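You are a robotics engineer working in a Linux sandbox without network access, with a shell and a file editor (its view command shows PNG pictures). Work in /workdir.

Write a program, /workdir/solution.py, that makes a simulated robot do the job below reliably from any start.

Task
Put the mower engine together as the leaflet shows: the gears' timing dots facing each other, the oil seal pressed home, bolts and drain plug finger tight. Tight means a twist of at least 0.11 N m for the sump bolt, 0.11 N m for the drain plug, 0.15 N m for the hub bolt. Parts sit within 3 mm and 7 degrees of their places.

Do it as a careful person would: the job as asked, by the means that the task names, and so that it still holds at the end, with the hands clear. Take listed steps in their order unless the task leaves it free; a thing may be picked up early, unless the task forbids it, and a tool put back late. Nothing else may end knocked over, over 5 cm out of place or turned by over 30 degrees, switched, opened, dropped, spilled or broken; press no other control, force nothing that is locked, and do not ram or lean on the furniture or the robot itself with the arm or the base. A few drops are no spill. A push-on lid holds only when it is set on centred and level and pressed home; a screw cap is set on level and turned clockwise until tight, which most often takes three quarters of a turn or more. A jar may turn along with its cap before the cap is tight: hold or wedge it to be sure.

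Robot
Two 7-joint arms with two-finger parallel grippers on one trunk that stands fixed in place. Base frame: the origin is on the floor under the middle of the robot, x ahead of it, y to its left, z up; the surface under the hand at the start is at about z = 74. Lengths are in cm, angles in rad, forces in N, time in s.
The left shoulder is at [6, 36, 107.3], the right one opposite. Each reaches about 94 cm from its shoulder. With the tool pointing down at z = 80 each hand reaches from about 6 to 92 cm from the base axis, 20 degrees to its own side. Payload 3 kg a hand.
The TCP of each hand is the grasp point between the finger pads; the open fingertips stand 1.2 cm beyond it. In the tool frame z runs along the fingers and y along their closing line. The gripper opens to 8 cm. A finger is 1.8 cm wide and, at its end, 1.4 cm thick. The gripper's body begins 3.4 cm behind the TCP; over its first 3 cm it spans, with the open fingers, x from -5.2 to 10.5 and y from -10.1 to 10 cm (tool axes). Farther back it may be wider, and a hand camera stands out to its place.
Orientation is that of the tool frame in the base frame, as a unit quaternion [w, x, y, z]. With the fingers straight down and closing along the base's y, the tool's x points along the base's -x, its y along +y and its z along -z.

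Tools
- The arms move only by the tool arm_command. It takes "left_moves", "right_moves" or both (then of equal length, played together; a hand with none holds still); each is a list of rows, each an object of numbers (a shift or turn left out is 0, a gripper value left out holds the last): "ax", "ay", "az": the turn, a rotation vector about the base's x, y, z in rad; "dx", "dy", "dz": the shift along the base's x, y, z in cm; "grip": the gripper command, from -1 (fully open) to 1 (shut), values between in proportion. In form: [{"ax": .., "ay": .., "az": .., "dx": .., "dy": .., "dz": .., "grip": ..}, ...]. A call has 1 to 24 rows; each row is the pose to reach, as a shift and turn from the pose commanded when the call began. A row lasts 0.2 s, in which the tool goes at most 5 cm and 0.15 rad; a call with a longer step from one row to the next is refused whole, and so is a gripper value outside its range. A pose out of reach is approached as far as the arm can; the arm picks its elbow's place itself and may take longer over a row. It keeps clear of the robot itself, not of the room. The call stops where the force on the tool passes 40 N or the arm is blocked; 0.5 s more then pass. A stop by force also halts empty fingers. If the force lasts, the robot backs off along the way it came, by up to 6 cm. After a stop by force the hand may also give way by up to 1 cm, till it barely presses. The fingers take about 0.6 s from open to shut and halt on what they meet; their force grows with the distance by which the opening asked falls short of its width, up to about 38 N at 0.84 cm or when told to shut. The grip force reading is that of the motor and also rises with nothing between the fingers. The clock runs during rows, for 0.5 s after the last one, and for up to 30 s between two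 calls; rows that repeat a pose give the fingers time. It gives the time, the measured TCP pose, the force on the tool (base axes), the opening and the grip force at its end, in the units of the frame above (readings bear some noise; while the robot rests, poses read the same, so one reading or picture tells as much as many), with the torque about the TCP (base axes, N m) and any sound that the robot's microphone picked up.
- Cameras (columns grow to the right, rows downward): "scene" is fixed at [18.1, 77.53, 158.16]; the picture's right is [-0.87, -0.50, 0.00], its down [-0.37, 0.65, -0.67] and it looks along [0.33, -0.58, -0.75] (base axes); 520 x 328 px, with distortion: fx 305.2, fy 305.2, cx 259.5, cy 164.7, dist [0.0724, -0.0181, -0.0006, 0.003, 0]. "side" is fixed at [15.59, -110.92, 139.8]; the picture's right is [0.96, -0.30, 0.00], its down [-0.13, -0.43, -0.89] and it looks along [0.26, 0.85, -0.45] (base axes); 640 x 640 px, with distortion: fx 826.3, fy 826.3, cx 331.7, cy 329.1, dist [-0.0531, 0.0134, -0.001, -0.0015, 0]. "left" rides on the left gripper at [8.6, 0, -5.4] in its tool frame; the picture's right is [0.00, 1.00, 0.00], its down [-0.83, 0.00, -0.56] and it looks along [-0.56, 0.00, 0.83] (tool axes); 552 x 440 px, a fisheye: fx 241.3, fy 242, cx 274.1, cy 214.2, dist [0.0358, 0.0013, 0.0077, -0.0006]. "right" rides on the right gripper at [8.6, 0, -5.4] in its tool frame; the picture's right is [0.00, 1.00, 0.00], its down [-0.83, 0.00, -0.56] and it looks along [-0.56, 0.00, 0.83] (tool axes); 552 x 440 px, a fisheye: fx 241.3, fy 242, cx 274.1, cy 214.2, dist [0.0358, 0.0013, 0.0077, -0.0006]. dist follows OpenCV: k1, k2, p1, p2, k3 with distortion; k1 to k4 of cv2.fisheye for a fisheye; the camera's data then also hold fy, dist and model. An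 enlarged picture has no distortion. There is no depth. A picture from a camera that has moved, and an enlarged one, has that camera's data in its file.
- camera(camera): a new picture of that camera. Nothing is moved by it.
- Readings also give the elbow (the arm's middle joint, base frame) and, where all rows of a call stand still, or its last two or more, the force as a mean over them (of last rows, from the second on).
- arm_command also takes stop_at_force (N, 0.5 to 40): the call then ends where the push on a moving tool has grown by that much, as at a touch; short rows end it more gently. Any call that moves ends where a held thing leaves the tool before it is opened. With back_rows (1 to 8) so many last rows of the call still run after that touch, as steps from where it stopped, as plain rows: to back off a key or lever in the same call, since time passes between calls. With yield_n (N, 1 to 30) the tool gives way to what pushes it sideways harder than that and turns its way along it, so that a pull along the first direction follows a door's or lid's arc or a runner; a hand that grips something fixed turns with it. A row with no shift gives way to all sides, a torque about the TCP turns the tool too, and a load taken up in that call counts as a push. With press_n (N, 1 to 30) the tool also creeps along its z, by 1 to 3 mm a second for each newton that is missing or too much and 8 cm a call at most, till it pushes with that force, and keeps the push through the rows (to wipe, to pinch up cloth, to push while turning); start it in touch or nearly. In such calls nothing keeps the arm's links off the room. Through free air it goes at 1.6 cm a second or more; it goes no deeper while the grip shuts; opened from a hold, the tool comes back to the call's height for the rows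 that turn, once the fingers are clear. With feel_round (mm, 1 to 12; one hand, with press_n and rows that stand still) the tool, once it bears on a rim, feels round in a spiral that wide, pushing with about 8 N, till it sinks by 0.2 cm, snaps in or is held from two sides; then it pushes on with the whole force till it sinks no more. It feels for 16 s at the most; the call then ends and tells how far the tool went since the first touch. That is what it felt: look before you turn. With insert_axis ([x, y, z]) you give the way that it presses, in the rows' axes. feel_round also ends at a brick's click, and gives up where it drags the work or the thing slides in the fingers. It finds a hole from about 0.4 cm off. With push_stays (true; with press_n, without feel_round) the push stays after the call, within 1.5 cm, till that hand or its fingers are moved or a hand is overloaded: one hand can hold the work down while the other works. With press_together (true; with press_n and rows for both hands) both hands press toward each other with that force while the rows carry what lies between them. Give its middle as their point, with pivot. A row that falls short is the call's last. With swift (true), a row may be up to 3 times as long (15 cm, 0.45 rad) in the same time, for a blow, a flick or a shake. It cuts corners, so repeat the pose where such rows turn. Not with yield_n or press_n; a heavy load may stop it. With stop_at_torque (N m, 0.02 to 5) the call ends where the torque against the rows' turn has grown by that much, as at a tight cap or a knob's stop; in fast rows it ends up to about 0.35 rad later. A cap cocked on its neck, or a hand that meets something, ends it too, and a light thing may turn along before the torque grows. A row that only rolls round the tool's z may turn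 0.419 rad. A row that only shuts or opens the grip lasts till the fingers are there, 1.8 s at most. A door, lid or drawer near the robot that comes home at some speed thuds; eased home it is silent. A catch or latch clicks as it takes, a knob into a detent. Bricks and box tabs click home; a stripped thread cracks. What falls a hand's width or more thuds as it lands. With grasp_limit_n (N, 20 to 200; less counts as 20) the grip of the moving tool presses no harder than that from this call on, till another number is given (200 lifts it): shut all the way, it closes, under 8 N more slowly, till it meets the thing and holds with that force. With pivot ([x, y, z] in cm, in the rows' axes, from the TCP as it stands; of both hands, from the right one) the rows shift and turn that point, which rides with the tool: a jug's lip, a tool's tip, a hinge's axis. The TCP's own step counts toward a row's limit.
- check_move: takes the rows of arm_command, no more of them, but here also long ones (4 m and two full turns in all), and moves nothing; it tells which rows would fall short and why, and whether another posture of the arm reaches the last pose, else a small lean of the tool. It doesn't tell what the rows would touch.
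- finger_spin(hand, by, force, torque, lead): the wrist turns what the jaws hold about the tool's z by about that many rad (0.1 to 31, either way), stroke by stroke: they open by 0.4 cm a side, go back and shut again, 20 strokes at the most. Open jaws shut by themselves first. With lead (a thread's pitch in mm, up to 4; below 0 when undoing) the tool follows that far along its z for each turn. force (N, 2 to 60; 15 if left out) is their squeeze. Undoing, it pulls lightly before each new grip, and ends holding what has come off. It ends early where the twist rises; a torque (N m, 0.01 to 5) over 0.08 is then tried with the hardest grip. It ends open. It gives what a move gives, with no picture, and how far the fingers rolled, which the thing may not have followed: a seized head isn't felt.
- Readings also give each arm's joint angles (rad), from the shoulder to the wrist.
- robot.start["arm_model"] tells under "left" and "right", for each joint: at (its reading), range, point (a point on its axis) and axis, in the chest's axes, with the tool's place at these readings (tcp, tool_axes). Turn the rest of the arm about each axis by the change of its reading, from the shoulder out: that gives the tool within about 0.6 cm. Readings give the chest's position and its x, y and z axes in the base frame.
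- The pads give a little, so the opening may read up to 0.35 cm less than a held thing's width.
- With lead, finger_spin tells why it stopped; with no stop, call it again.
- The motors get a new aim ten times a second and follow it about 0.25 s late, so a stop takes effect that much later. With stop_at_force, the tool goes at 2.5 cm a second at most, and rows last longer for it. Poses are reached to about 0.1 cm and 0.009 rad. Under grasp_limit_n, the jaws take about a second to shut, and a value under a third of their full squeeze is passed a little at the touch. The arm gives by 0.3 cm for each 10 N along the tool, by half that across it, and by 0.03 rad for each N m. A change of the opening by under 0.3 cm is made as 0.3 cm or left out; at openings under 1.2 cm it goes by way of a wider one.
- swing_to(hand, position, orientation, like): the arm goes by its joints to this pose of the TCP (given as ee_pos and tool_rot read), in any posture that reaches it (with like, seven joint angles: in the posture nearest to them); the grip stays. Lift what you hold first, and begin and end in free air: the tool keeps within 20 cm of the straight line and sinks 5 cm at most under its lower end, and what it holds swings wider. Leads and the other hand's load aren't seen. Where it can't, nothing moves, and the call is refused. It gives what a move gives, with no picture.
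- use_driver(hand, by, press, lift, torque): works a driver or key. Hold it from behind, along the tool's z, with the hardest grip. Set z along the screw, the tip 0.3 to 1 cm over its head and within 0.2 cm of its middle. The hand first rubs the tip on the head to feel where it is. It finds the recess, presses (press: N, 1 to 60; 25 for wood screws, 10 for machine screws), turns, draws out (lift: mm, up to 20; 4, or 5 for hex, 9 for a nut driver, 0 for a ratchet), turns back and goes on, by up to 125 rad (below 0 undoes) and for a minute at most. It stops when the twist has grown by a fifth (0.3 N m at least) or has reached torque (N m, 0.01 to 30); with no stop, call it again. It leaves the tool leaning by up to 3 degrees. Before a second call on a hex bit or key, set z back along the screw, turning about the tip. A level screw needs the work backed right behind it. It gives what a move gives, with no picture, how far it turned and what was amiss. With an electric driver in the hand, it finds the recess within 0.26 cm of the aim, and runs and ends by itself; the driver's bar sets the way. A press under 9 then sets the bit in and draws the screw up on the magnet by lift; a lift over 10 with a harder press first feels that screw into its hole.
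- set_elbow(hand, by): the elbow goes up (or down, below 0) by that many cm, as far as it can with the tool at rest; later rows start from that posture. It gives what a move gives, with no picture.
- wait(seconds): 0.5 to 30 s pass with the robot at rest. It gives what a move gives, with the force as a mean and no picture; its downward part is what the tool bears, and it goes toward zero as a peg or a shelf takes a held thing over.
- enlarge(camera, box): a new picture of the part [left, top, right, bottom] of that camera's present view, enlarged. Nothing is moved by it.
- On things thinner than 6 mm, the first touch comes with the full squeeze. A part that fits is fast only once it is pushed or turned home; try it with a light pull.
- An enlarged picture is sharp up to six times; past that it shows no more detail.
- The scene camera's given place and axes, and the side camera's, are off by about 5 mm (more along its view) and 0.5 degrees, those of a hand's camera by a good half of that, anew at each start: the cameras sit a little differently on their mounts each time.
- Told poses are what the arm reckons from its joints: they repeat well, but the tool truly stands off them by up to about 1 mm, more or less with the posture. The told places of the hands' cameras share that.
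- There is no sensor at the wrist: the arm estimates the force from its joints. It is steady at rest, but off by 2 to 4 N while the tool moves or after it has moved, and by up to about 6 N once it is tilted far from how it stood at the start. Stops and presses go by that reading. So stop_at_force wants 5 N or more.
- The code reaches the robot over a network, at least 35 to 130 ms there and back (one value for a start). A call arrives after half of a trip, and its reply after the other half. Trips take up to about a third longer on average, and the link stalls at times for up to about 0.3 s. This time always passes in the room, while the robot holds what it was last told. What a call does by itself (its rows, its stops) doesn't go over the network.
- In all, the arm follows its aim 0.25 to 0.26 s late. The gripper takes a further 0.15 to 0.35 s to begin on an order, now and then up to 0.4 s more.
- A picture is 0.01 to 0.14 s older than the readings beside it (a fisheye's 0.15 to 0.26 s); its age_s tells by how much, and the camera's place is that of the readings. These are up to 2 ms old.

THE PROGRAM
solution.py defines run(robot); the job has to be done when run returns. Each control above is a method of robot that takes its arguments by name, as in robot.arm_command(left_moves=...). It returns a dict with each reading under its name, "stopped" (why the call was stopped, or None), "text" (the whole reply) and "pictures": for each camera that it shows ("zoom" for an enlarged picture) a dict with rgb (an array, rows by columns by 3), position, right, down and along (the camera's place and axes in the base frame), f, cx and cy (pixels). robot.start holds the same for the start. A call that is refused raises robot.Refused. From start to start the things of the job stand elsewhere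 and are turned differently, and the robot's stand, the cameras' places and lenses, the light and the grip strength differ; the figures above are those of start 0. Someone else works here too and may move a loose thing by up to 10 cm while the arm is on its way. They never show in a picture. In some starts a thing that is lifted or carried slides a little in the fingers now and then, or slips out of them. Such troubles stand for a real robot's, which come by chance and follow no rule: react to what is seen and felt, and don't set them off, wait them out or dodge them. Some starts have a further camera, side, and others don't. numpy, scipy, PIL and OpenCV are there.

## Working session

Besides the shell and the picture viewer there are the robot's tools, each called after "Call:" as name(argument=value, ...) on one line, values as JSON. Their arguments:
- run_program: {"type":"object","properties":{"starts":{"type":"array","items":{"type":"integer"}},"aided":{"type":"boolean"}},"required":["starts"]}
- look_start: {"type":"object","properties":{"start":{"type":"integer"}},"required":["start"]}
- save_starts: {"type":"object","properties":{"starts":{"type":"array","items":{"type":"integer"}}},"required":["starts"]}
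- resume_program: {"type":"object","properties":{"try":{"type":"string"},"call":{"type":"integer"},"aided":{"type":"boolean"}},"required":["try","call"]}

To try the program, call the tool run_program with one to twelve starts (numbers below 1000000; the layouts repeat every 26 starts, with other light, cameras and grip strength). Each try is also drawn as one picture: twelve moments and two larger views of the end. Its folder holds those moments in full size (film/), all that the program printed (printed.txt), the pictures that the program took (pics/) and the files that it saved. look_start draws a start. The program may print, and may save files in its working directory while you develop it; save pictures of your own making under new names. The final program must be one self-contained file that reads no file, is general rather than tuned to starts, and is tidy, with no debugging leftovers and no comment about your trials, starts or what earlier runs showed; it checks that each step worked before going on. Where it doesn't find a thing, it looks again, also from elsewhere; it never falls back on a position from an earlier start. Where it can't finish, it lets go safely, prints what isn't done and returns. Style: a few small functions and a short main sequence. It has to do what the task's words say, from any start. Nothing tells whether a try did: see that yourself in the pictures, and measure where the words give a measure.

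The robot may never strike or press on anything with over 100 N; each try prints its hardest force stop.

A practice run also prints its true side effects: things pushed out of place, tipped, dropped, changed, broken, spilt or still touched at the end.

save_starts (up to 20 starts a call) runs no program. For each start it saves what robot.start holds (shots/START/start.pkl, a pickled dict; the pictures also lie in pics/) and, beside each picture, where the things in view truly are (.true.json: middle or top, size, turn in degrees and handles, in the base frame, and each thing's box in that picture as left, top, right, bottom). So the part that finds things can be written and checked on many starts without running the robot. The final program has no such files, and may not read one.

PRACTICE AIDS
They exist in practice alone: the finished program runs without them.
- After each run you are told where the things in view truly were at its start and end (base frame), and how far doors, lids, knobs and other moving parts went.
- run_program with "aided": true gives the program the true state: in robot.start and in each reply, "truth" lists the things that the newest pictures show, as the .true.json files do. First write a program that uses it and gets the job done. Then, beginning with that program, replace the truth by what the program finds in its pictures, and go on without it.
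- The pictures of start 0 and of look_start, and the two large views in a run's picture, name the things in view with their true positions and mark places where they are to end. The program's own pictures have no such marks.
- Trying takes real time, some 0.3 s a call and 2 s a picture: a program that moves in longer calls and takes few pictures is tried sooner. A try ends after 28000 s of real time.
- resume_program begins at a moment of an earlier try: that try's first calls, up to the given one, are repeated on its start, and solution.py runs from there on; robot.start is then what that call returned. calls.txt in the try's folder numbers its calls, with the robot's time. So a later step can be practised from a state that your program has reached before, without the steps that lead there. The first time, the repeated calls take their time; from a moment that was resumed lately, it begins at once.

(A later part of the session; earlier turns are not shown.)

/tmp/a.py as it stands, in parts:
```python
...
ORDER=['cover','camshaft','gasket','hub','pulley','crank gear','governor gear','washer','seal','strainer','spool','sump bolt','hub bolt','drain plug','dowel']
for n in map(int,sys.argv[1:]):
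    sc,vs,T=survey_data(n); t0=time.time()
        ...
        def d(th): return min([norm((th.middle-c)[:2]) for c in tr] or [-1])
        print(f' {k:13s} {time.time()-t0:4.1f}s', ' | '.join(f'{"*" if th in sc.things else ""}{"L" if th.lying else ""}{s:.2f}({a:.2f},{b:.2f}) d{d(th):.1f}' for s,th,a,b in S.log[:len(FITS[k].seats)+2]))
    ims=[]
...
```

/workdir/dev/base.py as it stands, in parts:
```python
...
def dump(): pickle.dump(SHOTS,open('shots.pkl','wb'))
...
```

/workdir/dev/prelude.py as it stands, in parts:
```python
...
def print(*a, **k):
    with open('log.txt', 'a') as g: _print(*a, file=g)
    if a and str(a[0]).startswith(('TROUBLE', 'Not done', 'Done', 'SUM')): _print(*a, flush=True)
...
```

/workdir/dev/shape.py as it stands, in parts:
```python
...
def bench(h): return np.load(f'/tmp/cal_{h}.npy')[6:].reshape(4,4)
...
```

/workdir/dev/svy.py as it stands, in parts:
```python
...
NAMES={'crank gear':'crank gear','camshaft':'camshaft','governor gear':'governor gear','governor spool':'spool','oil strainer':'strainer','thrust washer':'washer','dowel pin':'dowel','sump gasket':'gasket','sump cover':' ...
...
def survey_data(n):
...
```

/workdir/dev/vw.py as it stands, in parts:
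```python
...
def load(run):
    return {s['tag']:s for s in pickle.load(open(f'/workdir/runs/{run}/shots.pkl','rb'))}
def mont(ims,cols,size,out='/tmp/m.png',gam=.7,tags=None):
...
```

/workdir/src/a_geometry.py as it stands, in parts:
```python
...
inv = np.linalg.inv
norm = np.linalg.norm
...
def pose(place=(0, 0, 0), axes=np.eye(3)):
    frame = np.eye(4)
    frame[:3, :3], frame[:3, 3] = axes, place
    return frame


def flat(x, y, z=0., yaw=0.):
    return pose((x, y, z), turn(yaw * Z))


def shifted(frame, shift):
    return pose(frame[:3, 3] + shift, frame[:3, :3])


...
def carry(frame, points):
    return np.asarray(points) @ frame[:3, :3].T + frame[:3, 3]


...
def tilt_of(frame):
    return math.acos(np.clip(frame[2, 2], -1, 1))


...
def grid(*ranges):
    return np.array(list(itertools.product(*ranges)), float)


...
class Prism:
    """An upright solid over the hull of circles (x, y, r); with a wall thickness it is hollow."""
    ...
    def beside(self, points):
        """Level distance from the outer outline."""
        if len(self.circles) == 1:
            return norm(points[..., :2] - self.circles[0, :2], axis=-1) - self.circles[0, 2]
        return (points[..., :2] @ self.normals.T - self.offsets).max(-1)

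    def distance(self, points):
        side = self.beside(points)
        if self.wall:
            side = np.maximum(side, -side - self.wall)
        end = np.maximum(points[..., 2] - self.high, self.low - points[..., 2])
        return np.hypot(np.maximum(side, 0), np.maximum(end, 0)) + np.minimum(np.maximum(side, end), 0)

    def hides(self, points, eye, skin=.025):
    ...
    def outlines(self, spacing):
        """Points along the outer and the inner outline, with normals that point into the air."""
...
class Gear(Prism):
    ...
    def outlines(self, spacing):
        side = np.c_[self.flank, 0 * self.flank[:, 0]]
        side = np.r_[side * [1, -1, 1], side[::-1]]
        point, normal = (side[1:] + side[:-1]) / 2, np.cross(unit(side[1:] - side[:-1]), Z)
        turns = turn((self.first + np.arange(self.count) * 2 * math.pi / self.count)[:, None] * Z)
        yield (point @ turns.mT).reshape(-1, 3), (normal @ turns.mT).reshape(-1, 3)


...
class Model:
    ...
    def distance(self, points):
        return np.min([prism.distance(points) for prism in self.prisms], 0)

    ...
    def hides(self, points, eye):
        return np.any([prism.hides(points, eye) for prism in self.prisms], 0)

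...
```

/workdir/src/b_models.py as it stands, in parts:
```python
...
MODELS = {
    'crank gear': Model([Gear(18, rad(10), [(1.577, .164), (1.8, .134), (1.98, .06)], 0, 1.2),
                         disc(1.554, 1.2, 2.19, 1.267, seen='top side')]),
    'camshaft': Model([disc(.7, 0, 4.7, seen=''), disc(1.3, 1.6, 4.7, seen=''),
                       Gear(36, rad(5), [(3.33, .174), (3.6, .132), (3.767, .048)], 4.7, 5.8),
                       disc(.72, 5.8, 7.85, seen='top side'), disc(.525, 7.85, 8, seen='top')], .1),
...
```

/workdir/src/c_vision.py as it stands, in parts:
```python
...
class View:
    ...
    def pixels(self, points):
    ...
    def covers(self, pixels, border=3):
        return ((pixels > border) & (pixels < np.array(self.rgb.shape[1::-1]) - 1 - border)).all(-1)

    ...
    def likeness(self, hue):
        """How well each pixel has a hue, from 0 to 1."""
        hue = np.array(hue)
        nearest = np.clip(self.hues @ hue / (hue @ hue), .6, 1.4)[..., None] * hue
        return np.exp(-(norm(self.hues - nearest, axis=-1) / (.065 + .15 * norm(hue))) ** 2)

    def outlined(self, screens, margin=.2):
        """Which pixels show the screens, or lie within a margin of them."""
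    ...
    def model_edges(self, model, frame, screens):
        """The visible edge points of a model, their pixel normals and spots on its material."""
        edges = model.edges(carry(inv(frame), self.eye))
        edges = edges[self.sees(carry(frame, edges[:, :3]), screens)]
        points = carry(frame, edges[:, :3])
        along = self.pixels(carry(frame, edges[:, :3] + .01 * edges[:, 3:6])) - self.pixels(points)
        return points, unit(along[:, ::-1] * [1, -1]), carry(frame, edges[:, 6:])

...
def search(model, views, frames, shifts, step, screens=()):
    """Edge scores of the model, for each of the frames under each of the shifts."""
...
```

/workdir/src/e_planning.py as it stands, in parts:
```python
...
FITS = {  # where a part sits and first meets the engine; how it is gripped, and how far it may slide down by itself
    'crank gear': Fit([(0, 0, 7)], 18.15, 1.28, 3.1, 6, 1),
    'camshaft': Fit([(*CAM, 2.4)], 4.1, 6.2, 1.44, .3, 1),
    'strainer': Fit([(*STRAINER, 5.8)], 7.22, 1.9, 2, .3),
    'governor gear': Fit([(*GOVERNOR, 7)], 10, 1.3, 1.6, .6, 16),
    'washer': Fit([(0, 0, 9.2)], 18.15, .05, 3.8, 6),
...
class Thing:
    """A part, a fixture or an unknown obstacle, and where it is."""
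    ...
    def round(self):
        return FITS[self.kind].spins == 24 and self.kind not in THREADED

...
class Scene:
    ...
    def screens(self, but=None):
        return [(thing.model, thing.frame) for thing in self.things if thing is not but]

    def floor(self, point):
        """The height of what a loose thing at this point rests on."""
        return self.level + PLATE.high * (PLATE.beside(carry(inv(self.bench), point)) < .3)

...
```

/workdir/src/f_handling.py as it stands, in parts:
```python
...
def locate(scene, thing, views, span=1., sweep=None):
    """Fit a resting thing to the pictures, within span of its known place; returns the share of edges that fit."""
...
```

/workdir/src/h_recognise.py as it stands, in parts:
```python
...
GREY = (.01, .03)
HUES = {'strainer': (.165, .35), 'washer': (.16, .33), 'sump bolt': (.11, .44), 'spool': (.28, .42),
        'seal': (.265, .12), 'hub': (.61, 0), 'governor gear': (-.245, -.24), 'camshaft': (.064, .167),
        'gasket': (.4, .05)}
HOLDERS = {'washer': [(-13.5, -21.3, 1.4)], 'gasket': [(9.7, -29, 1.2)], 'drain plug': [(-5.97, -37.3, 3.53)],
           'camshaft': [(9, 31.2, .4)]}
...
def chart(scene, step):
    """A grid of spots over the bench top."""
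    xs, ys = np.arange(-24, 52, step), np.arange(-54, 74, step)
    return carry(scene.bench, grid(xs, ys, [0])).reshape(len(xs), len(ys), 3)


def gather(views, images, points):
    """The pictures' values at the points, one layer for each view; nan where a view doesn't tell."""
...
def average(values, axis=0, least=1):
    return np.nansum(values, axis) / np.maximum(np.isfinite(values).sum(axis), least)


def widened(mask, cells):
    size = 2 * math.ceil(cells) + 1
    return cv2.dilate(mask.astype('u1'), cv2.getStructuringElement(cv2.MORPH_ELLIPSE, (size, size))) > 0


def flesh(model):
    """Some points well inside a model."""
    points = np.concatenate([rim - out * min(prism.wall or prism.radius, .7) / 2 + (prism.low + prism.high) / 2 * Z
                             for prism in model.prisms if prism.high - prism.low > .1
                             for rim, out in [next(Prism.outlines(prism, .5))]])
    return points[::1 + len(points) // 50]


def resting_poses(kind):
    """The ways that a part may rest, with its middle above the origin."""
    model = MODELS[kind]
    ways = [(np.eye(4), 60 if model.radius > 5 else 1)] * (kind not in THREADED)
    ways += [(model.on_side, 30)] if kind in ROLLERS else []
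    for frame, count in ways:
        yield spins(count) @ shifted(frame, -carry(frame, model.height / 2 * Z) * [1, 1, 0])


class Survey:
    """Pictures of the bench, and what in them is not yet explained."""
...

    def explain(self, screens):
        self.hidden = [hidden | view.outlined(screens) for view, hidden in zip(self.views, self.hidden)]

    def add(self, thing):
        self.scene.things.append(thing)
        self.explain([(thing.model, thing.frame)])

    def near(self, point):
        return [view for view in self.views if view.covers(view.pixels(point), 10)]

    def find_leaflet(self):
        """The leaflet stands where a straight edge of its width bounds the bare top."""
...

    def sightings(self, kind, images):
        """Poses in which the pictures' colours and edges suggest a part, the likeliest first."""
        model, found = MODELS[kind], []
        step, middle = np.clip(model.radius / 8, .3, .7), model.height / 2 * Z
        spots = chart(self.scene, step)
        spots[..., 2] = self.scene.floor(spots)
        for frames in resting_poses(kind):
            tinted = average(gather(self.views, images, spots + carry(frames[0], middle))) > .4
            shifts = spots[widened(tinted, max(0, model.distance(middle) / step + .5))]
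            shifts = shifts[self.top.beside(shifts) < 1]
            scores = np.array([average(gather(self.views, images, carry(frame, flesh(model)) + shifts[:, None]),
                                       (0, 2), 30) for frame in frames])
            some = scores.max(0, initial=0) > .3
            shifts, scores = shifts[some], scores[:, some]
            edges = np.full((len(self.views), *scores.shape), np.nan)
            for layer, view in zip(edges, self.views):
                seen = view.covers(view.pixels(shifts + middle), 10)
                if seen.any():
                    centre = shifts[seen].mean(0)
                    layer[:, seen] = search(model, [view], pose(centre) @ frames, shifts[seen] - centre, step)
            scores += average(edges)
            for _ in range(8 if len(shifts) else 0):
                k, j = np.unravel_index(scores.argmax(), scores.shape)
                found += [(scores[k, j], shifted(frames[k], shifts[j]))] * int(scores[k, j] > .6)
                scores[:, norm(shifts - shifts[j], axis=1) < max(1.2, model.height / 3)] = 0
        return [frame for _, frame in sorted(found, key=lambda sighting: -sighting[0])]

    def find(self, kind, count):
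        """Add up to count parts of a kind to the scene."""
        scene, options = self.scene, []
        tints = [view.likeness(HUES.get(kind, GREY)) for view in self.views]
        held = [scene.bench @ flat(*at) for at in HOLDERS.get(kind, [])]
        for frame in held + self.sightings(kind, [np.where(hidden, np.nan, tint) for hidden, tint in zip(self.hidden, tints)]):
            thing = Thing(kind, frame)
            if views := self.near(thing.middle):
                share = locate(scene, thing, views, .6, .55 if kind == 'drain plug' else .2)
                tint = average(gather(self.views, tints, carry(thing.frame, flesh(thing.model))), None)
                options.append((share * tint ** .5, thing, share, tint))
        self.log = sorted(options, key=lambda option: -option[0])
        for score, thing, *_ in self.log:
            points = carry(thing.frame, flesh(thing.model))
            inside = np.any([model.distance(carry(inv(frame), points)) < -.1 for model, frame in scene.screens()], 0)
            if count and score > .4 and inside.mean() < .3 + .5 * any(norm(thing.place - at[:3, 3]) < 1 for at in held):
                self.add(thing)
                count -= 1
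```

View /tmp/m2.png

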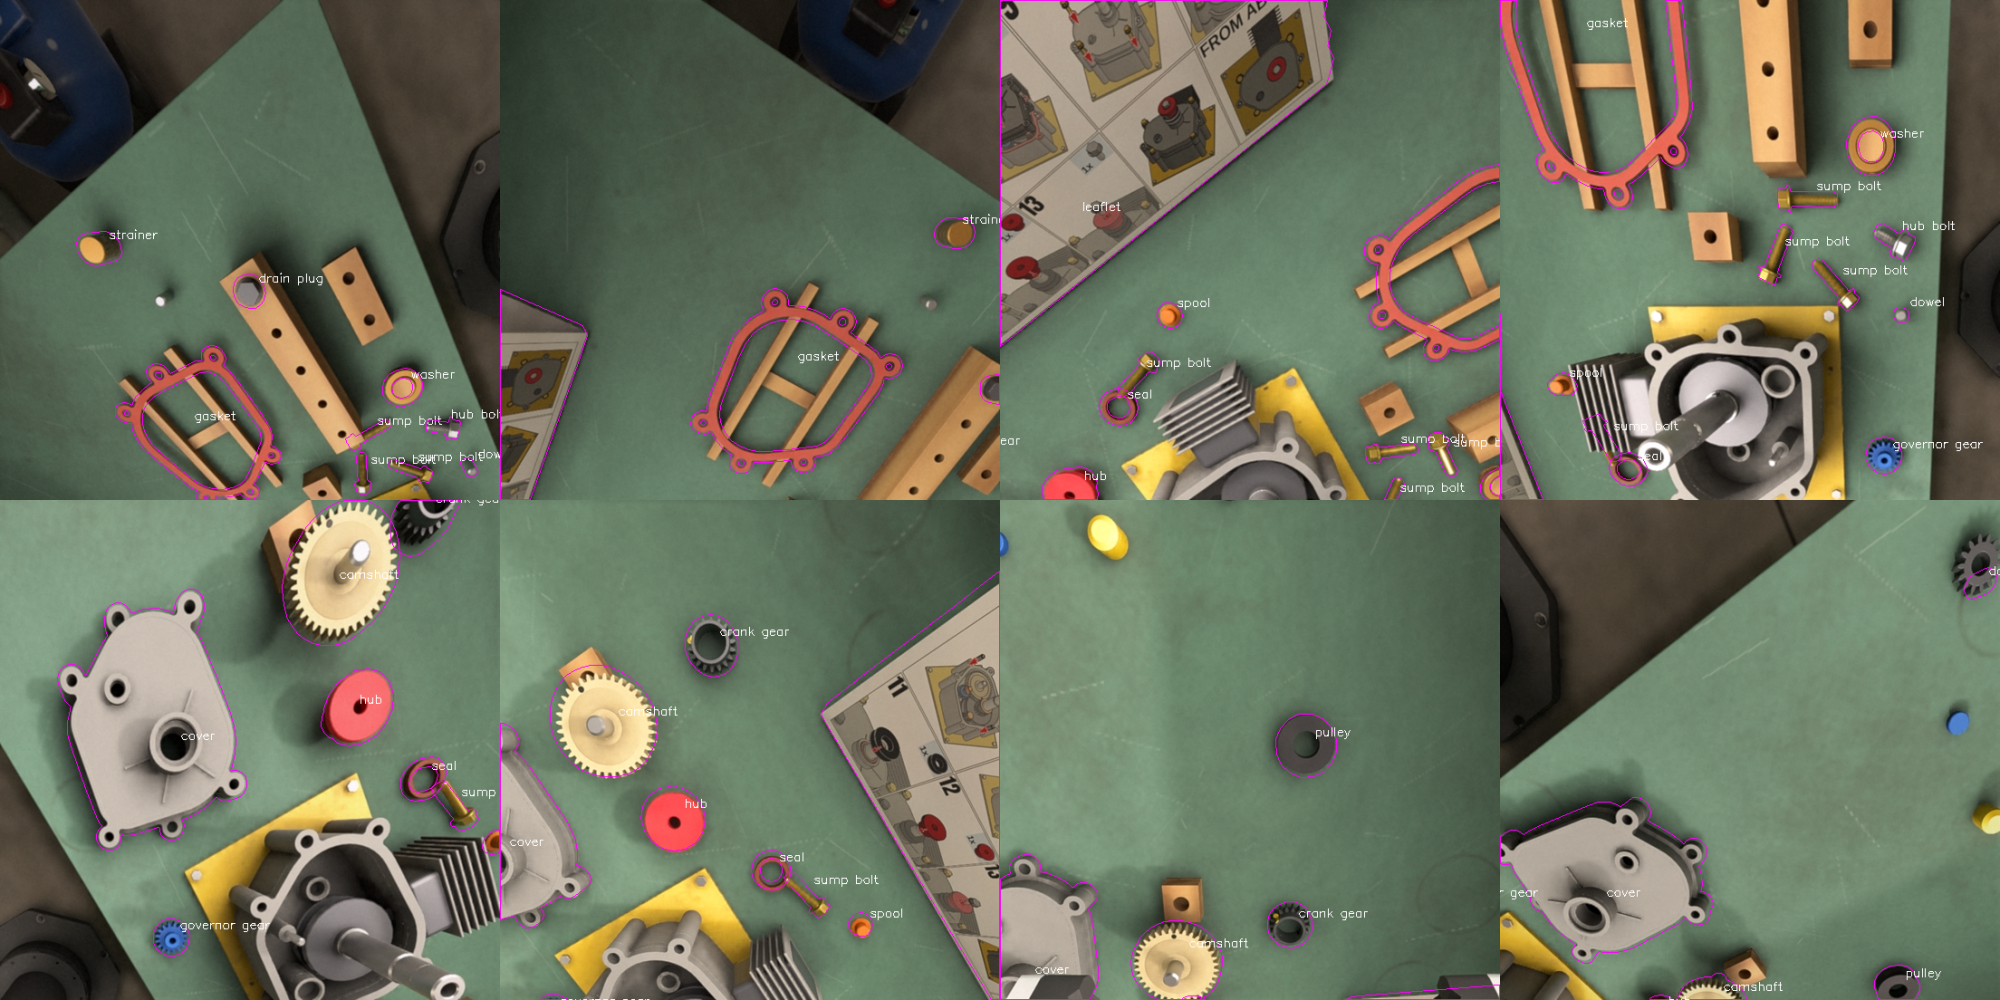

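```bash
cd /workdir && python3 - <<'E'
p='src/h_recognise.py'; s=open(p).read()
a=s.index("    def find(self, kind, count):")
s=s[:a]+'''    def find(self, kind, count):
        """Add up to count parts of a kind to the scene."""
        scene, options = self.scene, []
        tints = [view.likeness(HUES.get(kind, GREY)) for view in self.views]
        fresh = [np.where(hidden, np.nan, tint) for hidden, tint in zip(self.hidden, tints)]
        held = [scene.bench @ flat(*at) for at in HOLDERS.get(kind, [])]
        for frame in held + self.sightings(kind, fresh):
            thing = Thing(kind, frame)
            if views := self.near(thing.middle):
                share = locate(scene, thing, views, .6, .55 if kind == 'drain plug' else .2)
                inside = average(gather(self.views, tints, carry(thing.frame, flesh(thing.model))), None)
                halos = [image[view.outlined([(thing.model, thing.frame)], .8) & ~view.outlined([(thing.model, thing.frame)], .35)]
                         for view, image in zip(self.views, fresh) if view in views]
                halo = np.nan_to_num(np.concatenate(halos)).mean()
                options.append((share * inside ** .5 * (1 - halo), thing, share, inside, halo))
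        self.log = sorted(options, key=lambda option: -option[0])
        for score, thing, *_ in self.log:
            points = carry(thing.frame, flesh(thing.model))
            inside = np.any([model.distance(carry(inv(frame), points)) < -.1 for model, frame in scene.screens()], 0)
            if count and score > .4 and inside.mean() < .3 + .5 * any(norm(thing.place - at[:3, 3]) < 1 for at in held):
                self.add(thing)
                count -= 1
'''
open(p,'w').write(s)
p='/tmp/a.py'; s=open(p).read()
s=s.replace("({a:.2f},{b:.2f})","({a:.2f},{b:.2f},{c:.2f})").replace("s,th,a,b in S.log[:len(FITS[k].seats)+2]","s,th,a,b,c in pickd(S.log,len(FITS[k].seats)+1)")
s=s.replace("for n in map","""def pickd(log,n):
    o=[]
    for e in log:
        if all(norm(e[1].middle-q[1].middle)>1.5 or e[1].lying!=q[1].lying for q in o): o.append(e)
    return o[:n]
for n in map""")
open(p,'w').write(s)
E
export OMP_NUM_THREADS=1 OPENBLAS_NUM_THREADS=1; (dev/r /tmp/a.py 2 4 9 > /tmp/o1 2>&1 & dev/r /tmp/a.py 0 11 12 > /tmp/o2 2>&1; wait); cat /tmp/o1 /tmp/o2 | sed 's/0\././g'
```

```text
LAYOUT 2 leaflet [26.5 -1.5  . ] yaw 4.50 axis [. . 1.] .8
 cover          7.3s *.70(.73,.95,.02) d2.6 | .22(.29,.90,.21) d1.7
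 camshaft       3.1s *.60(.72,.86,.11) d.3 | .18(.30,.74,.32) d2.7
 gasket         9.7s *.81(.88,.86,.00) d2.8 | .18(.35,.36,.17) d1.4
 hub            1.5s *.56(.57,.96,.00) d.3 | .11(.24,.36,.28) d2.8
 pulley         1.1s *.72(.77,.91,.02) d.2 | .18(.31,.38,.02) d16.8
 crank gear     1.0s *.66(.80,.72,.02) d.2 | .34(.49,.49,.01) d48.3
 governor gear  2.0s *.82(.84,.98,.01) d.2 | .26(.50,.47,.26) d1.6
 washer         1.6s *.78(.80,.99,.02) d.1 | .18(.37,.28,.10) d35.6
 seal           .4s *.66(.76,.82,.04) d.3
 strainer       5.1s *.74(.77,.94,.02) d.3 | L.44(.78,.50,.20) d41.7
 spool          2.8s *.60(.66,.83,.01) d.3 | L.49(.55,.84,.03) d.3
 sump bolt      8.1s *L.60(.65,.91,.04) d.1 | *L.57(.66,.85,.06) d6.0 | *L.54(.62,.83,.04) d.1 | *L.47(.63,.63,.04) d.1 | L.32(.54,.91,.38) d8.2
 hub bolt       4.9s *L.55(.64,.77,.03) d-1.0 | L.33(.57,.75,.32) d-1.0
 drain plug     4.8s *.87(.91,.91,.00) d-1.0 | L.29(.51,.71,.34) d-1.0
 dowel          4.5s *.54(.66,.69,.02) d.1 | *L.52(.57,.87,.03) d38.2 | L.51(.56,.87,.02) d43.3
LAYOUT 4 leaflet [26.  .  .] yaw 3.00 axis [. . 1.] 1.0
 cover          5.8s *.76(.81,.97,.05) d3.0 | .24(.32,.85,.20) d2.1
 camshaft       1.7s *.74(.85,.88,.07) d.1 | .17(.36,.46,.32) d3.6
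 gasket         8.7s *.78(.85,.85,.00) d2.9 | .19(.34,.41,.14) d1.8
 hub            1.2s *.76(.78,.96,.00) d.1 | .15(.30,.47,.27) d2.8
 pulley         1.6s *.80(.84,.93,.02) d.2 | .21(.36,.35,.02) d27.9
 crank gear     1.5s *.76(.88,.79,.03) d.0 | .21(.34,.67,.22) d17.7
 governor gear  2.8s *.74(.77,.96,.01) d.1 | .35(.48,.54,.01) d36.1
 washer         1.6s *.69(.70,1.00,.02) d.1 | .20(.39,.32,.09) d16.1
 seal           .4s *.75(.87,.76,.02) d.1
 strainer       6.0s *.85(.87,.99,.02) d.1 | L.32(.63,.51,.28) d18.0
 spool          5.8s *.74(.78,.90,.01) d.0 | L.53(.59,.83,.01) d2.8
 sump bolt     1.9s *L.71(.76,.96,.05) d.1 | *L.67(.74,.87,.04) d7.1 | *L.65(.72,.88,.03) d.0 | *L.59(.66,.86,.04) d.1 | L.37(.52,.80,.21) d11.4
 hub bolt       6.3s *L.57(.61,.93,.03) d-1.0 | L.47(.54,.82,.04) d-1.0
 drain plug     6.9s *.80(.84,.91,.00) d-1.0 | L.48(.59,.82,.10) d-1.0
 dowel          4.7s *.46(.58,.66,.01) d.1 | *.40(.56,.80,.20) d32.2 | .39(.50,.63,.02) d.1
LAYOUT 9 leaflet [27.5 -5.5  . ] yaw .00 axis [. . 1.] 1.0
 cover          6.2s *.87(.90,.97,.03) d2.8 | .23(.34,.71,.18) d1.5
 camshaft       2.5s *.78(.87,.88,.05) d.1 | .24(.40,.77,.31) d3.4
 gasket        1.0s *.74(.80,.86,.00) d3.0 | .18(.33,.41,.15) d2.3
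 hub            1.4s *.84(.86,.95,.00) d.2 | .15(.35,.37,.28) d2.7
 pulley         1.6s *.71(.75,.93,.02) d.1 | .17(.31,.32,.02) d19.6
 crank gear     1.2s *.66(.79,.72,.02) d.2 | .30(.45,.44,.01) d45.0
 governor gear  1.2s *.81(.86,.92,.01) d.1 | .32(.46,.50,.01) d36.5
 washer         1.3s *.75(.77,.99,.02) d.1 | .20(.37,.35,.11) d26.1
 seal           .4s *.73(.81,.85,.02) d.2
 strainer       5.3s *.75(.77,.97,.02) d.1 | L.39(.41,.94,.02) d.4
 spool          4.8s *.66(.83,.64,.00) d.2 | L.39(.49,.68,.03) d.3
 sump bolt      8.5s *L.77(.80,.98,.04) d.1 | *L.70(.80,.84,.04) d.1 | *L.61(.67,.88,.03) d25.8 | *L.60(.70,.88,.08) d.1 | L.41(.57,.89,.24) d8.3
 hub bolt       5.1s *L.53(.65,.73,.04) d-1.0 | L.37(.48,.60,.02) d-1.0
 drain plug     5.1s *.83(.85,.93,.00) d-1.0 | L.35(.48,.62,.07) d-1.0
 dowel          3.7s *L.50(.66,.59,.01) d34.1 | *.46(.58,.69,.04) d37.3 | .43(.55,.62,.01) d.3
LAYOUT 0 leaflet [27.  1.  .] yaw -3.00 axis [. . 1.] .8
 cover          6.2s *.64(.71,.88,.04) d2.9 | .22(.29,.82,.17) d2.4
 camshaft       2.7s *.63(.72,.86,.06) d.1 | .19(.33,.79,.37) d2.6
 gasket         9.6s *.69(.75,.86,.00) d3.0 | .18(.35,.41,.18) d1.7
 hub            2.4s *.65(.68,.92,.00) d.0 | .11(.22,.47,.30) d1.9
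 pulley         1.3s *.78(.86,.86,.01) d.1 | .21(.38,.32,.02) d1.3
 crank gear     1.0s *.72(.85,.73,.02) d.0 | .36(.50,.54,.01) d46.9
 governor gear  2.8s *.76(.80,.93,.01) d.1 | .33(.46,.52,.01) d52.6
 washer         1.6s *.68(.71,1.00,.04) d.2 | .26(.50,.34,.09) d32.3
 seal           .4s *.76(.86,.82,.03) d.1
 strainer       5.0s *.63(.68,.96,.05) d.2 | L.55(.63,.82,.04) d8.2
 spool          4.1s *.54(.72,.58,.01) d.0 | L.41(.42,.96,.01) d43.2
 sump bolt      6.3s *L.77(.81,1.00,.05) d.3 | *L.74(.77,.99,.04) d.2 | *L.64(.68,.99,.05) d5.4 | *L.54(.58,.97,.05) d.3 | L.25(.47,.64,.33) d22.5
 hub bolt       4.3s *L.55(.69,.63,.00) d-1.0 | L.35(.54,.75,.24) d-1.0
 drain plug     5.3s *.77(.84,.84,.00) d-1.0 | L.42(.48,.80,.03) d-1.0
 dowel          3.4s *.48(.57,.76,.03) d.2 | *L.43(.54,.66,.01) d43.4 | .42(.60,.51,.02) d.1
LAYOUT 11 leaflet [24.5 -7.5  . ] yaw -1.50 axis [. . 1.] 1.0
 cover          9.0s *.76(.80,.96,.03) d2.8 | .22(.30,.85,.21) d2.8
 camshaft       1.8s *.75(.93,.74,.06) d.1 | .19(.32,.75,.32) d2.8
 gasket        1.1s *.81(.89,.84,.00) d2.7 | .19(.36,.41,.17) d2.3
 hub            1.4s *.70(.74,.89,.00) d.1 | .14(.31,.39,.26) d2.3
 pulley         1.2s *.80(.85,.95,.04) d.1 | .26(.38,.49,.03) d32.8
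 crank gear     1.6s *.74(.87,.77,.04) d.1 | .30(.47,.41,.01) d56.1
 governor gear  3.5s *.75(.78,.95,.01) d.3 | .32(.45,.52,.01) d54.5
 washer         1.5s *.84(.86,.99,.02) d.2 | .25(.55,.28,.14) d28.4
 seal           .3s *.88(.89,.98,.01) d.2
 strainer       4.2s *.69(.80,.79,.02) d.1 | .56(.63,.84,.03) d35.8
 spool          3.1s *.80(.85,.88,.01) d.1 | L.45(.54,.82,.08) d.3
 sump bolt      8.0s *L.75(.78,.98,.04) d.1 | *L.53(.68,.91,.18) d4.5 | *L.41(.64,.83,.29) d.3 | L.24(.52,.39,.25) d6.7 | L.16(.49,.84,.64) d4.0
 hub bolt       6.6s *L.49(.62,.67,.03) d-1.0 | L.32(.56,.81,.36) d-1.0
 drain plug     4.3s *.86(.89,.94,.00) d-1.0 | L.33(.52,.81,.28) d-1.0
 dowel          3.8s *.60(.65,.87,.02) d.1 | *.49(.63,.63,.01) d.1 | .38(.72,.73,.38) d39.7
LAYOUT 12 leaflet [27.   1.5  . ] yaw -.00 axis [. . 1.] 1.0
 cover          6.6s *.71(.74,.98,.02) d2.8 | .21(.28,.84,.17) d2.6
 camshaft       2.5s *.60(.68,.90,.08) d.1 | .17(.27,.63,.20) d2.9
 gasket         9.7s *.59(.63,.89,.00) d2.8 | .19(.38,.36,.16) d2.7
 hub            1.2s *.55(.55,.99,.00) d.1 | .18(.37,.47,.29) d3.3
 pulley         .8s *.88(.92,.95,.02) d.4 | .22(.37,.39,.02) d27.4
 crank gear     2.2s *.54(.62,.81,.03) d.2 | .32(.46,.49,.01) d55.4
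 governor gear  2.2s *.68(.71,.94,.01) d.3 | .34(.46,.55,.01) d15.3
 washer         1.1s *.72(.75,.99,.03) d.0 | .19(.40,.28,.07) d25.9
 seal           .3s *.87(.90,.96,.01) d.0
 strainer       4.7s *.63(.67,.94,.03) d.1 | L.43(.45,.96,.03) d.2
 spool          5.6s L.56(.60,.89,.01) d71.8 | *.47(.60,.62,.01) d.1
 sump bolt      8.7s *L.74(.78,.98,.04) d.0 | *L.67(.74,.88,.04) d.1 | *L.56(.62,.90,.04) d.0 | *L.43(.57,.75,.13) d12.9 | L.33(.49,.71,.21) d9.3
 hub bolt       6.4s *L.59(.67,.81,.02) d-1.0 | L.30(.54,.71,.34) d-1.0
 drain plug     5.1s *.81(.87,.87,.00) d-1.0 | L.38(.54,.51,.02) d-1.0
 dowel          4.2s *.66(.75,.80,.01) d.1 | *.57(.69,.72,.02) d.1 | .37(.55,.95,.31) d67.4
```

```bash
cd /workdir && cat > /tmp/b.py <<'E'
from svy import *
ORDER=['cover','camshaft','gasket','hub','pulley','crank gear','governor gear','washer','seal','strainer','spool','sump bolt','hub bolt','drain plug','dowel']
def pickd(log,n):
    o=[]
    for e in log:
        if all(norm(e[1].middle-q[1].middle)>1.5 or e[1].lying!=q[1].lying for q in o): o.append(e)
    return o[:n]
for n in map(int,sys.argv[1:]):
    sc,vs,T=survey_data(n); S=Survey(sc,vs); S.find_leaflet(); logs={}
    for k in ORDER:
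        S.find(k,len(FITS[k].seats)); logs[k]=[(e[0],e[1].frame,e[1] in sc.things) for e in pickd(S.log,6)]
    pickle.dump(logs,open(f'/tmp/logs{n}.pkl','wb'))
E
cat > /tmp/c.py <<'E'
from svy import *
kind=sys.argv[1]; cnt=int(sys.argv[2]); ims=[]; tags=[]
for n in map(int,sys.argv[3:]):
    sc,vs,T=survey_data(n); L=pickle.load(open(f'/tmp/logs{n}.pkl','rb'))[kind]
    for j in range(cnt):
        if j>=len(L): ims+=[np.zeros((60,60,3),'u1')]*2; tags+=['','']; continue
        s,F,ok=L[j]; th=Thing(kind,F); near=sorted([v for v in vs if v.covers(v.pixels(th.middle),10)],key=lambda v:norm((v.eye-th.middle)[:2]))
        for v in (near*2)[:2]:
            u=v.pixels(th.middle); R=36 if th.model.height<4 else 50; im=cv2.resize(cv2.getRectSubPix(v.rgb,(2*R,2*R),tuple(map(float,u))),(240,240),interpolation=cv2.INTER_CUBIC)
            for p in (v.pixels(v.model_edges(th.model,F,())[0])[::2]-u)*120/R+120: cv2.circle(im,tuple(map(int,p)),0,(255,0,255),1)
            ims.append(im); tags.append(f'{n} {s:.2f}{"*" if ok else ""} {np.round((th.middle-sc.bench[:3,3])[:2]).astype(int)} v{len(near)}')
mont(ims,2*cnt,240,tags=tags,gam=.9)
E
export OMP_NUM_THREADS=1 OPENBLAS_NUM_THREADS=1; (dev/r /tmp/b.py 2 4 11 & dev/r /tmp/b.py 0 9 12; wait); dev/r /tmp/c.py dowel 4 2 4 0 9
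```

```text
(no output)
```

View /tmp/m.png

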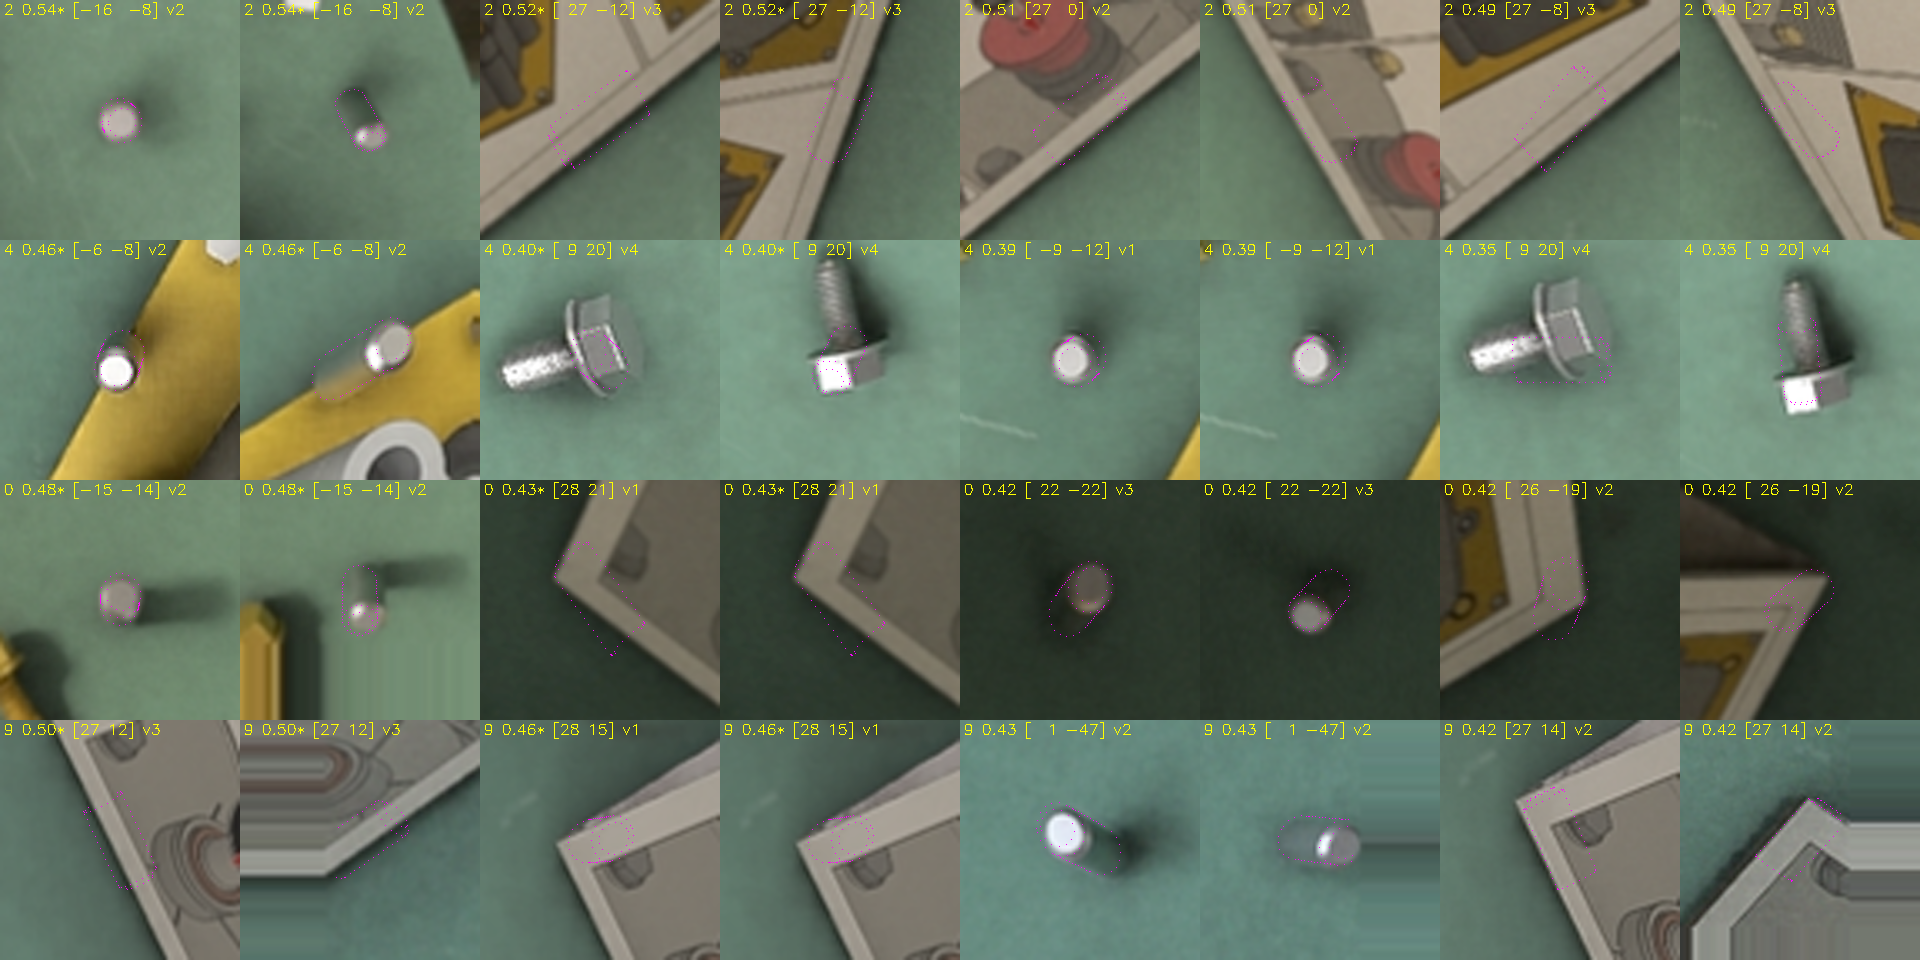

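```bash
cd /workdir && python3 - <<'E'
p='src/h_recognise.py'; s=open(p).read()
a=s.index("def flesh(model):"); b=s.index("def resting_poses")
s=s[:a]+'''def flesh(model, frame):
    """Some points of a resting model that show its own colour from above."""
    if tilt_of(frame) > .6:
        return carry(frame, grid((-.15, .15), (-.15, .15), np.linspace(.3, model.height - .3, 8)))
    points = np.concatenate([rim - out * min(prism.wall or prism.radius, .7) / 2 + prism.high * Z
                             for prism in model.prisms for rim, out in [next(Prism.outlines(prism, .5))]])
    points = points[~model.hides(points + .2 * Z, 500 * Z)] - .05 * Z
    return carry(frame, points[::1 + len(points) // 50])


'''+s[b:]
a=s.index("    def sightings(self, kind, images):")
s=s[:a]+'''    def sightings(self, kind, images):
        """Poses in which the pictures' colours and edges suggest a part."""
        model = MODELS[kind]
        step = np.clip(model.radius / 8, .3, .7)
        spots = chart(self.scene, step)
        spots[..., 2] = self.scene.floor(spots)
        for frames in resting_poses(kind):
            probe = min(flesh(model, frames[0]), key=lambda point: norm(point[:2]))
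            tinted = average(gather(self.views, images, spots + probe[2] * Z)) > .4
            shifts = spots[widened(tinted, norm(probe[:2]) / step)]
            shifts = shifts[self.top.beside(shifts) < 1]
            scores = np.array([average(gather(self.views, images, flesh(model, frame) + shifts[:, None]), (0, 2), 16)
                               for frame in frames])
            some = scores.max(0, initial=0) > .3
            shifts, scores = shifts[some], scores[:, some]
            edges = np.full((len(self.views), *scores.shape), np.nan)
            for layer, view in zip(edges, self.views):
                seen = view.covers(view.pixels(shifts + probe), 10)
                if seen.any():
                    centre = shifts[seen].mean(0)
                    layer[:, seen] = search(model, [view], pose(centre) @ frames, shifts[seen] - centre, step)
            scores += average(edges)
            for _ in range(3 if model.radius > 3 else 10):
                if scores.max(initial=0) > .6:
                    k, j = np.unravel_index(scores.argmax(), scores.shape)
                    yield shifted(frames[k], shifts[j])
                    scores[:, norm(shifts - shifts[j], axis=1) < max(1.2, model.height / 3)] = 0

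    def halo(self, thing, tints):
        """How much the surroundings of a thing have its colour."""
        screens = [(thing.model, thing.frame)]
        return np.concatenate([tint[view.outlined(screens, .8) & ~view.outlined(screens, .35)]
                               for view, tint in zip(self.views, tints)]).mean()

    def find(self, kind, count):
        """Add up to count parts of a kind to the scene."""
        scene, options = self.scene, []
        tints = [view.likeness(HUES.get(kind, GREY)) for view in self.views]
        fresh = [np.where(hidden, np.nan, tint) for hidden, tint in zip(self.hidden, tints)]
        held = [scene.bench @ flat(*at) for at in HOLDERS.get(kind, [])]
        for k, frame in enumerate([*held, *self.sightings(kind, fresh)]):
            thing, loose = Thing(kind, frame), k >= len(held)
            if views := self.near(thing.middle):
                share = locate(scene, thing, views, .6, .55 if kind == 'drain plug' else .2)
                tint = average(gather(self.views, fresh if loose else tints, flesh(thing.model, thing.frame)), None, 16)
                halo = loose and self.halo(thing, tints)
                options.append((share * tint ** .5 * (1 - halo), thing, loose, share, tint, halo))
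        self.log = sorted(options, key=lambda option: -option[0])
        for score, thing, loose, *_ in self.log:
            points = flesh(thing.model, thing.frame)
            inside = [model.distance(carry(inv(frame), points)) < .1 for model, frame in scene.screens()[2 * (not loose):]]
            if count and score > .33 and np.mean(np.any(inside, 0)) < .3:
                self.add(thing)
                count -= 1
'''
s=s.replace('''    def explain(self, screens):
        self.hidden = [hidden | view.outlined(screens) for''','''    def explain(self, screens, margin=.2):
        self.hidden = [hidden | view.outlined(screens, margin) for''')
s=s.replace('''        self.explain([(thing.model, thing.frame)])
''','''        self.explain([(thing.model, thing.frame)], .2 if thing.kind in MODELS else 1)
''')
open(p,'w').write(s)
E
cat > /tmp/b.py <<'E'
from svy import *
ORDER=['cover','camshaft','gasket','hub','pulley','crank gear','governor gear','washer','seal','strainer','spool','sump bolt','drain plug','hub bolt','dowel']
def pickd(log,n):
    o=[]
    for e in log:
        if all(norm(e[1].middle-q[1].middle)>1.5 or e[1].lying!=q[1].lying for q in o): o.append(e)
    return o[:n]
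for n in map(int,sys.argv[1:]):
    t0=time.time(); sc,vs,T=survey_data(n); S=Survey(sc,vs); S.find_leaflet(); logs={}; out=[]
    for k in ORDER:
        c=len(FITS[k].seats); S.find(k,c); L=pickd(S.log,6); logs[k]=[(e[0],e[1].frame,e[1] in sc.things) for e in L]
        tr=[np.array(t['centre']) for t in T if NAMES.get(t['name'])==k]; got=[t for t in sc.things if t.kind==k]
        miss=sum(min([norm((th.middle-p)[:2]) for th in got] or [9])>(3.3 if k in('cover','gasket') else .6) for p in tr)
        out.append(f'{k[:5]}{"!MISS" if miss or len(got)<c else ""} '+'/'.join(f'{"L" if e[1].lying else ""}{100*e[0]:.0f}' for e in L[c-1:c+1]))
    print(n,f'{time.time()-t0:.0f}s',' '.join(out),flush=True)
    pickle.dump(logs,open(f'/tmp/logs{n}.pkl','wb')); pickle.dump([(t.kind,t.frame) for t in sc.things[2:]],open(f'/tmp/things{n}.pkl','wb'))
E
export OMP_NUM_THREADS=1 OPENBLAS_NUM_THREADS=1; (dev/r /tmp/b.py 2 4 11 & dev/r /tmp/b.py 0 9 12; wait); dev/r /tmp/c.py 'hub bolt' 2 2 4 0 9 11 12; python3 -c "
import cv2,numpy as np
m=cv2.imread('/tmp/m.png'); cv2.imwrite('/tmp/m.png',np.hstack([m[:720],m[720:]]))"
```

```text
0 71s cover 65/18 camsh 61/14 gaske 69/17 hub 65/10 pulle 79/23 crank 81/33 gover 76/30 washe 71/26 seal 80 strai 44/L33 spool 54/L31 sump  L50/L32 drain 79/L33 hub b L39/L34 dowel 53/39
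2 72s cover 71/22 camsh 47/19 gaske 81/19 hub 57/11 pulle 81/19 crank 69/22 gover 82/25 washe 80/15 seal 68 strai 76/L42 spool 63/L50 sump  L53/L33 drain 89/L48 hub b L59/L35 dowel 56/37
9 67s cover 69/21 camsh 61/13 gaske 74/18 hub 84/17 pulle 73/18 crank 76/31 gover 81/31 washe 76/27 seal 77 strai 75/L44 spool 78/L40 sump  L55/L28 drain 84/L50 hub b L58/L33 dowel 55/38
4 72s cover 77/21 camsh 69/24 gaske 78/17 hub 77/14 pulle 80/24 crank 85/24 gover 75/32 washe 70/20 seal 83 strai 85/L31 spool 75/L38 sump  L60/L32 drain 82/L53 hub b L50/L48 dowel 45/42
12 70s cover 71/20 camsh 62/5 gaske 59/19 hub 55/11 pulle 88/20 crank 57/23 gover 67/30 washe 74/15 seal 88 strai 62/L36 spool 45/L32 sump  L35/L32 drain 83/L50 hub b L60/L29 dowel 67/L39
11 68s cover 77/21 camsh 75/16 gaske 81/17 hub 72/14 pulle 80/30 crank 83/28 gover 76/30 washe 86/24 seal 88 strai 64/55 spool 79/L46 sump !MISS L31/L25 drain 88/L47 hub b L53/L28 dowel 62/38Traceback (most recent call last):
  File "<string>", line 3, in <module>
    m=cv2.imread('/tmp/m.png'); cv2.imwrite('/tmp/m.png',np.hstack([m[:720],m[720:]]))
                                                         ~~~~~~~~~^^^^^^^^^^^^^^^^^^^
    return _nx.concatenate(arrs, 1, dtype=dtype, casting=casting)
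           ~~~~~~~~~~~~~~~^^^^^^^^^^^^^^^^^^^^^^^^^^^^^^^^^^^^^^^
ValueError: all the input array dimensions except for the concatenation axis must match exactly, but along dimension 0, the array at index 0 has size 720 and the array at index 1 has size 480
```

```bash
cd /workdir && sed -i 's/^mont(ims,2\*cnt,240/mont(ims,8,240/' /tmp/c.py && dev/r /tmp/c.py 'hub bolt' 2 2 4 0 9 && cp /tmp/m.png /tmp/m_a.png && dev/r /tmp/c.py 'sump bolt' 4 11 12 && python3 -c "
import cv2,numpy as np
cv2.imwrite('/tmp/m.png',np.vstack([cv2.imread('/tmp/m_a.png'),cv2.imread('/tmp/m.png')]))"
```

```text
(no output)
```

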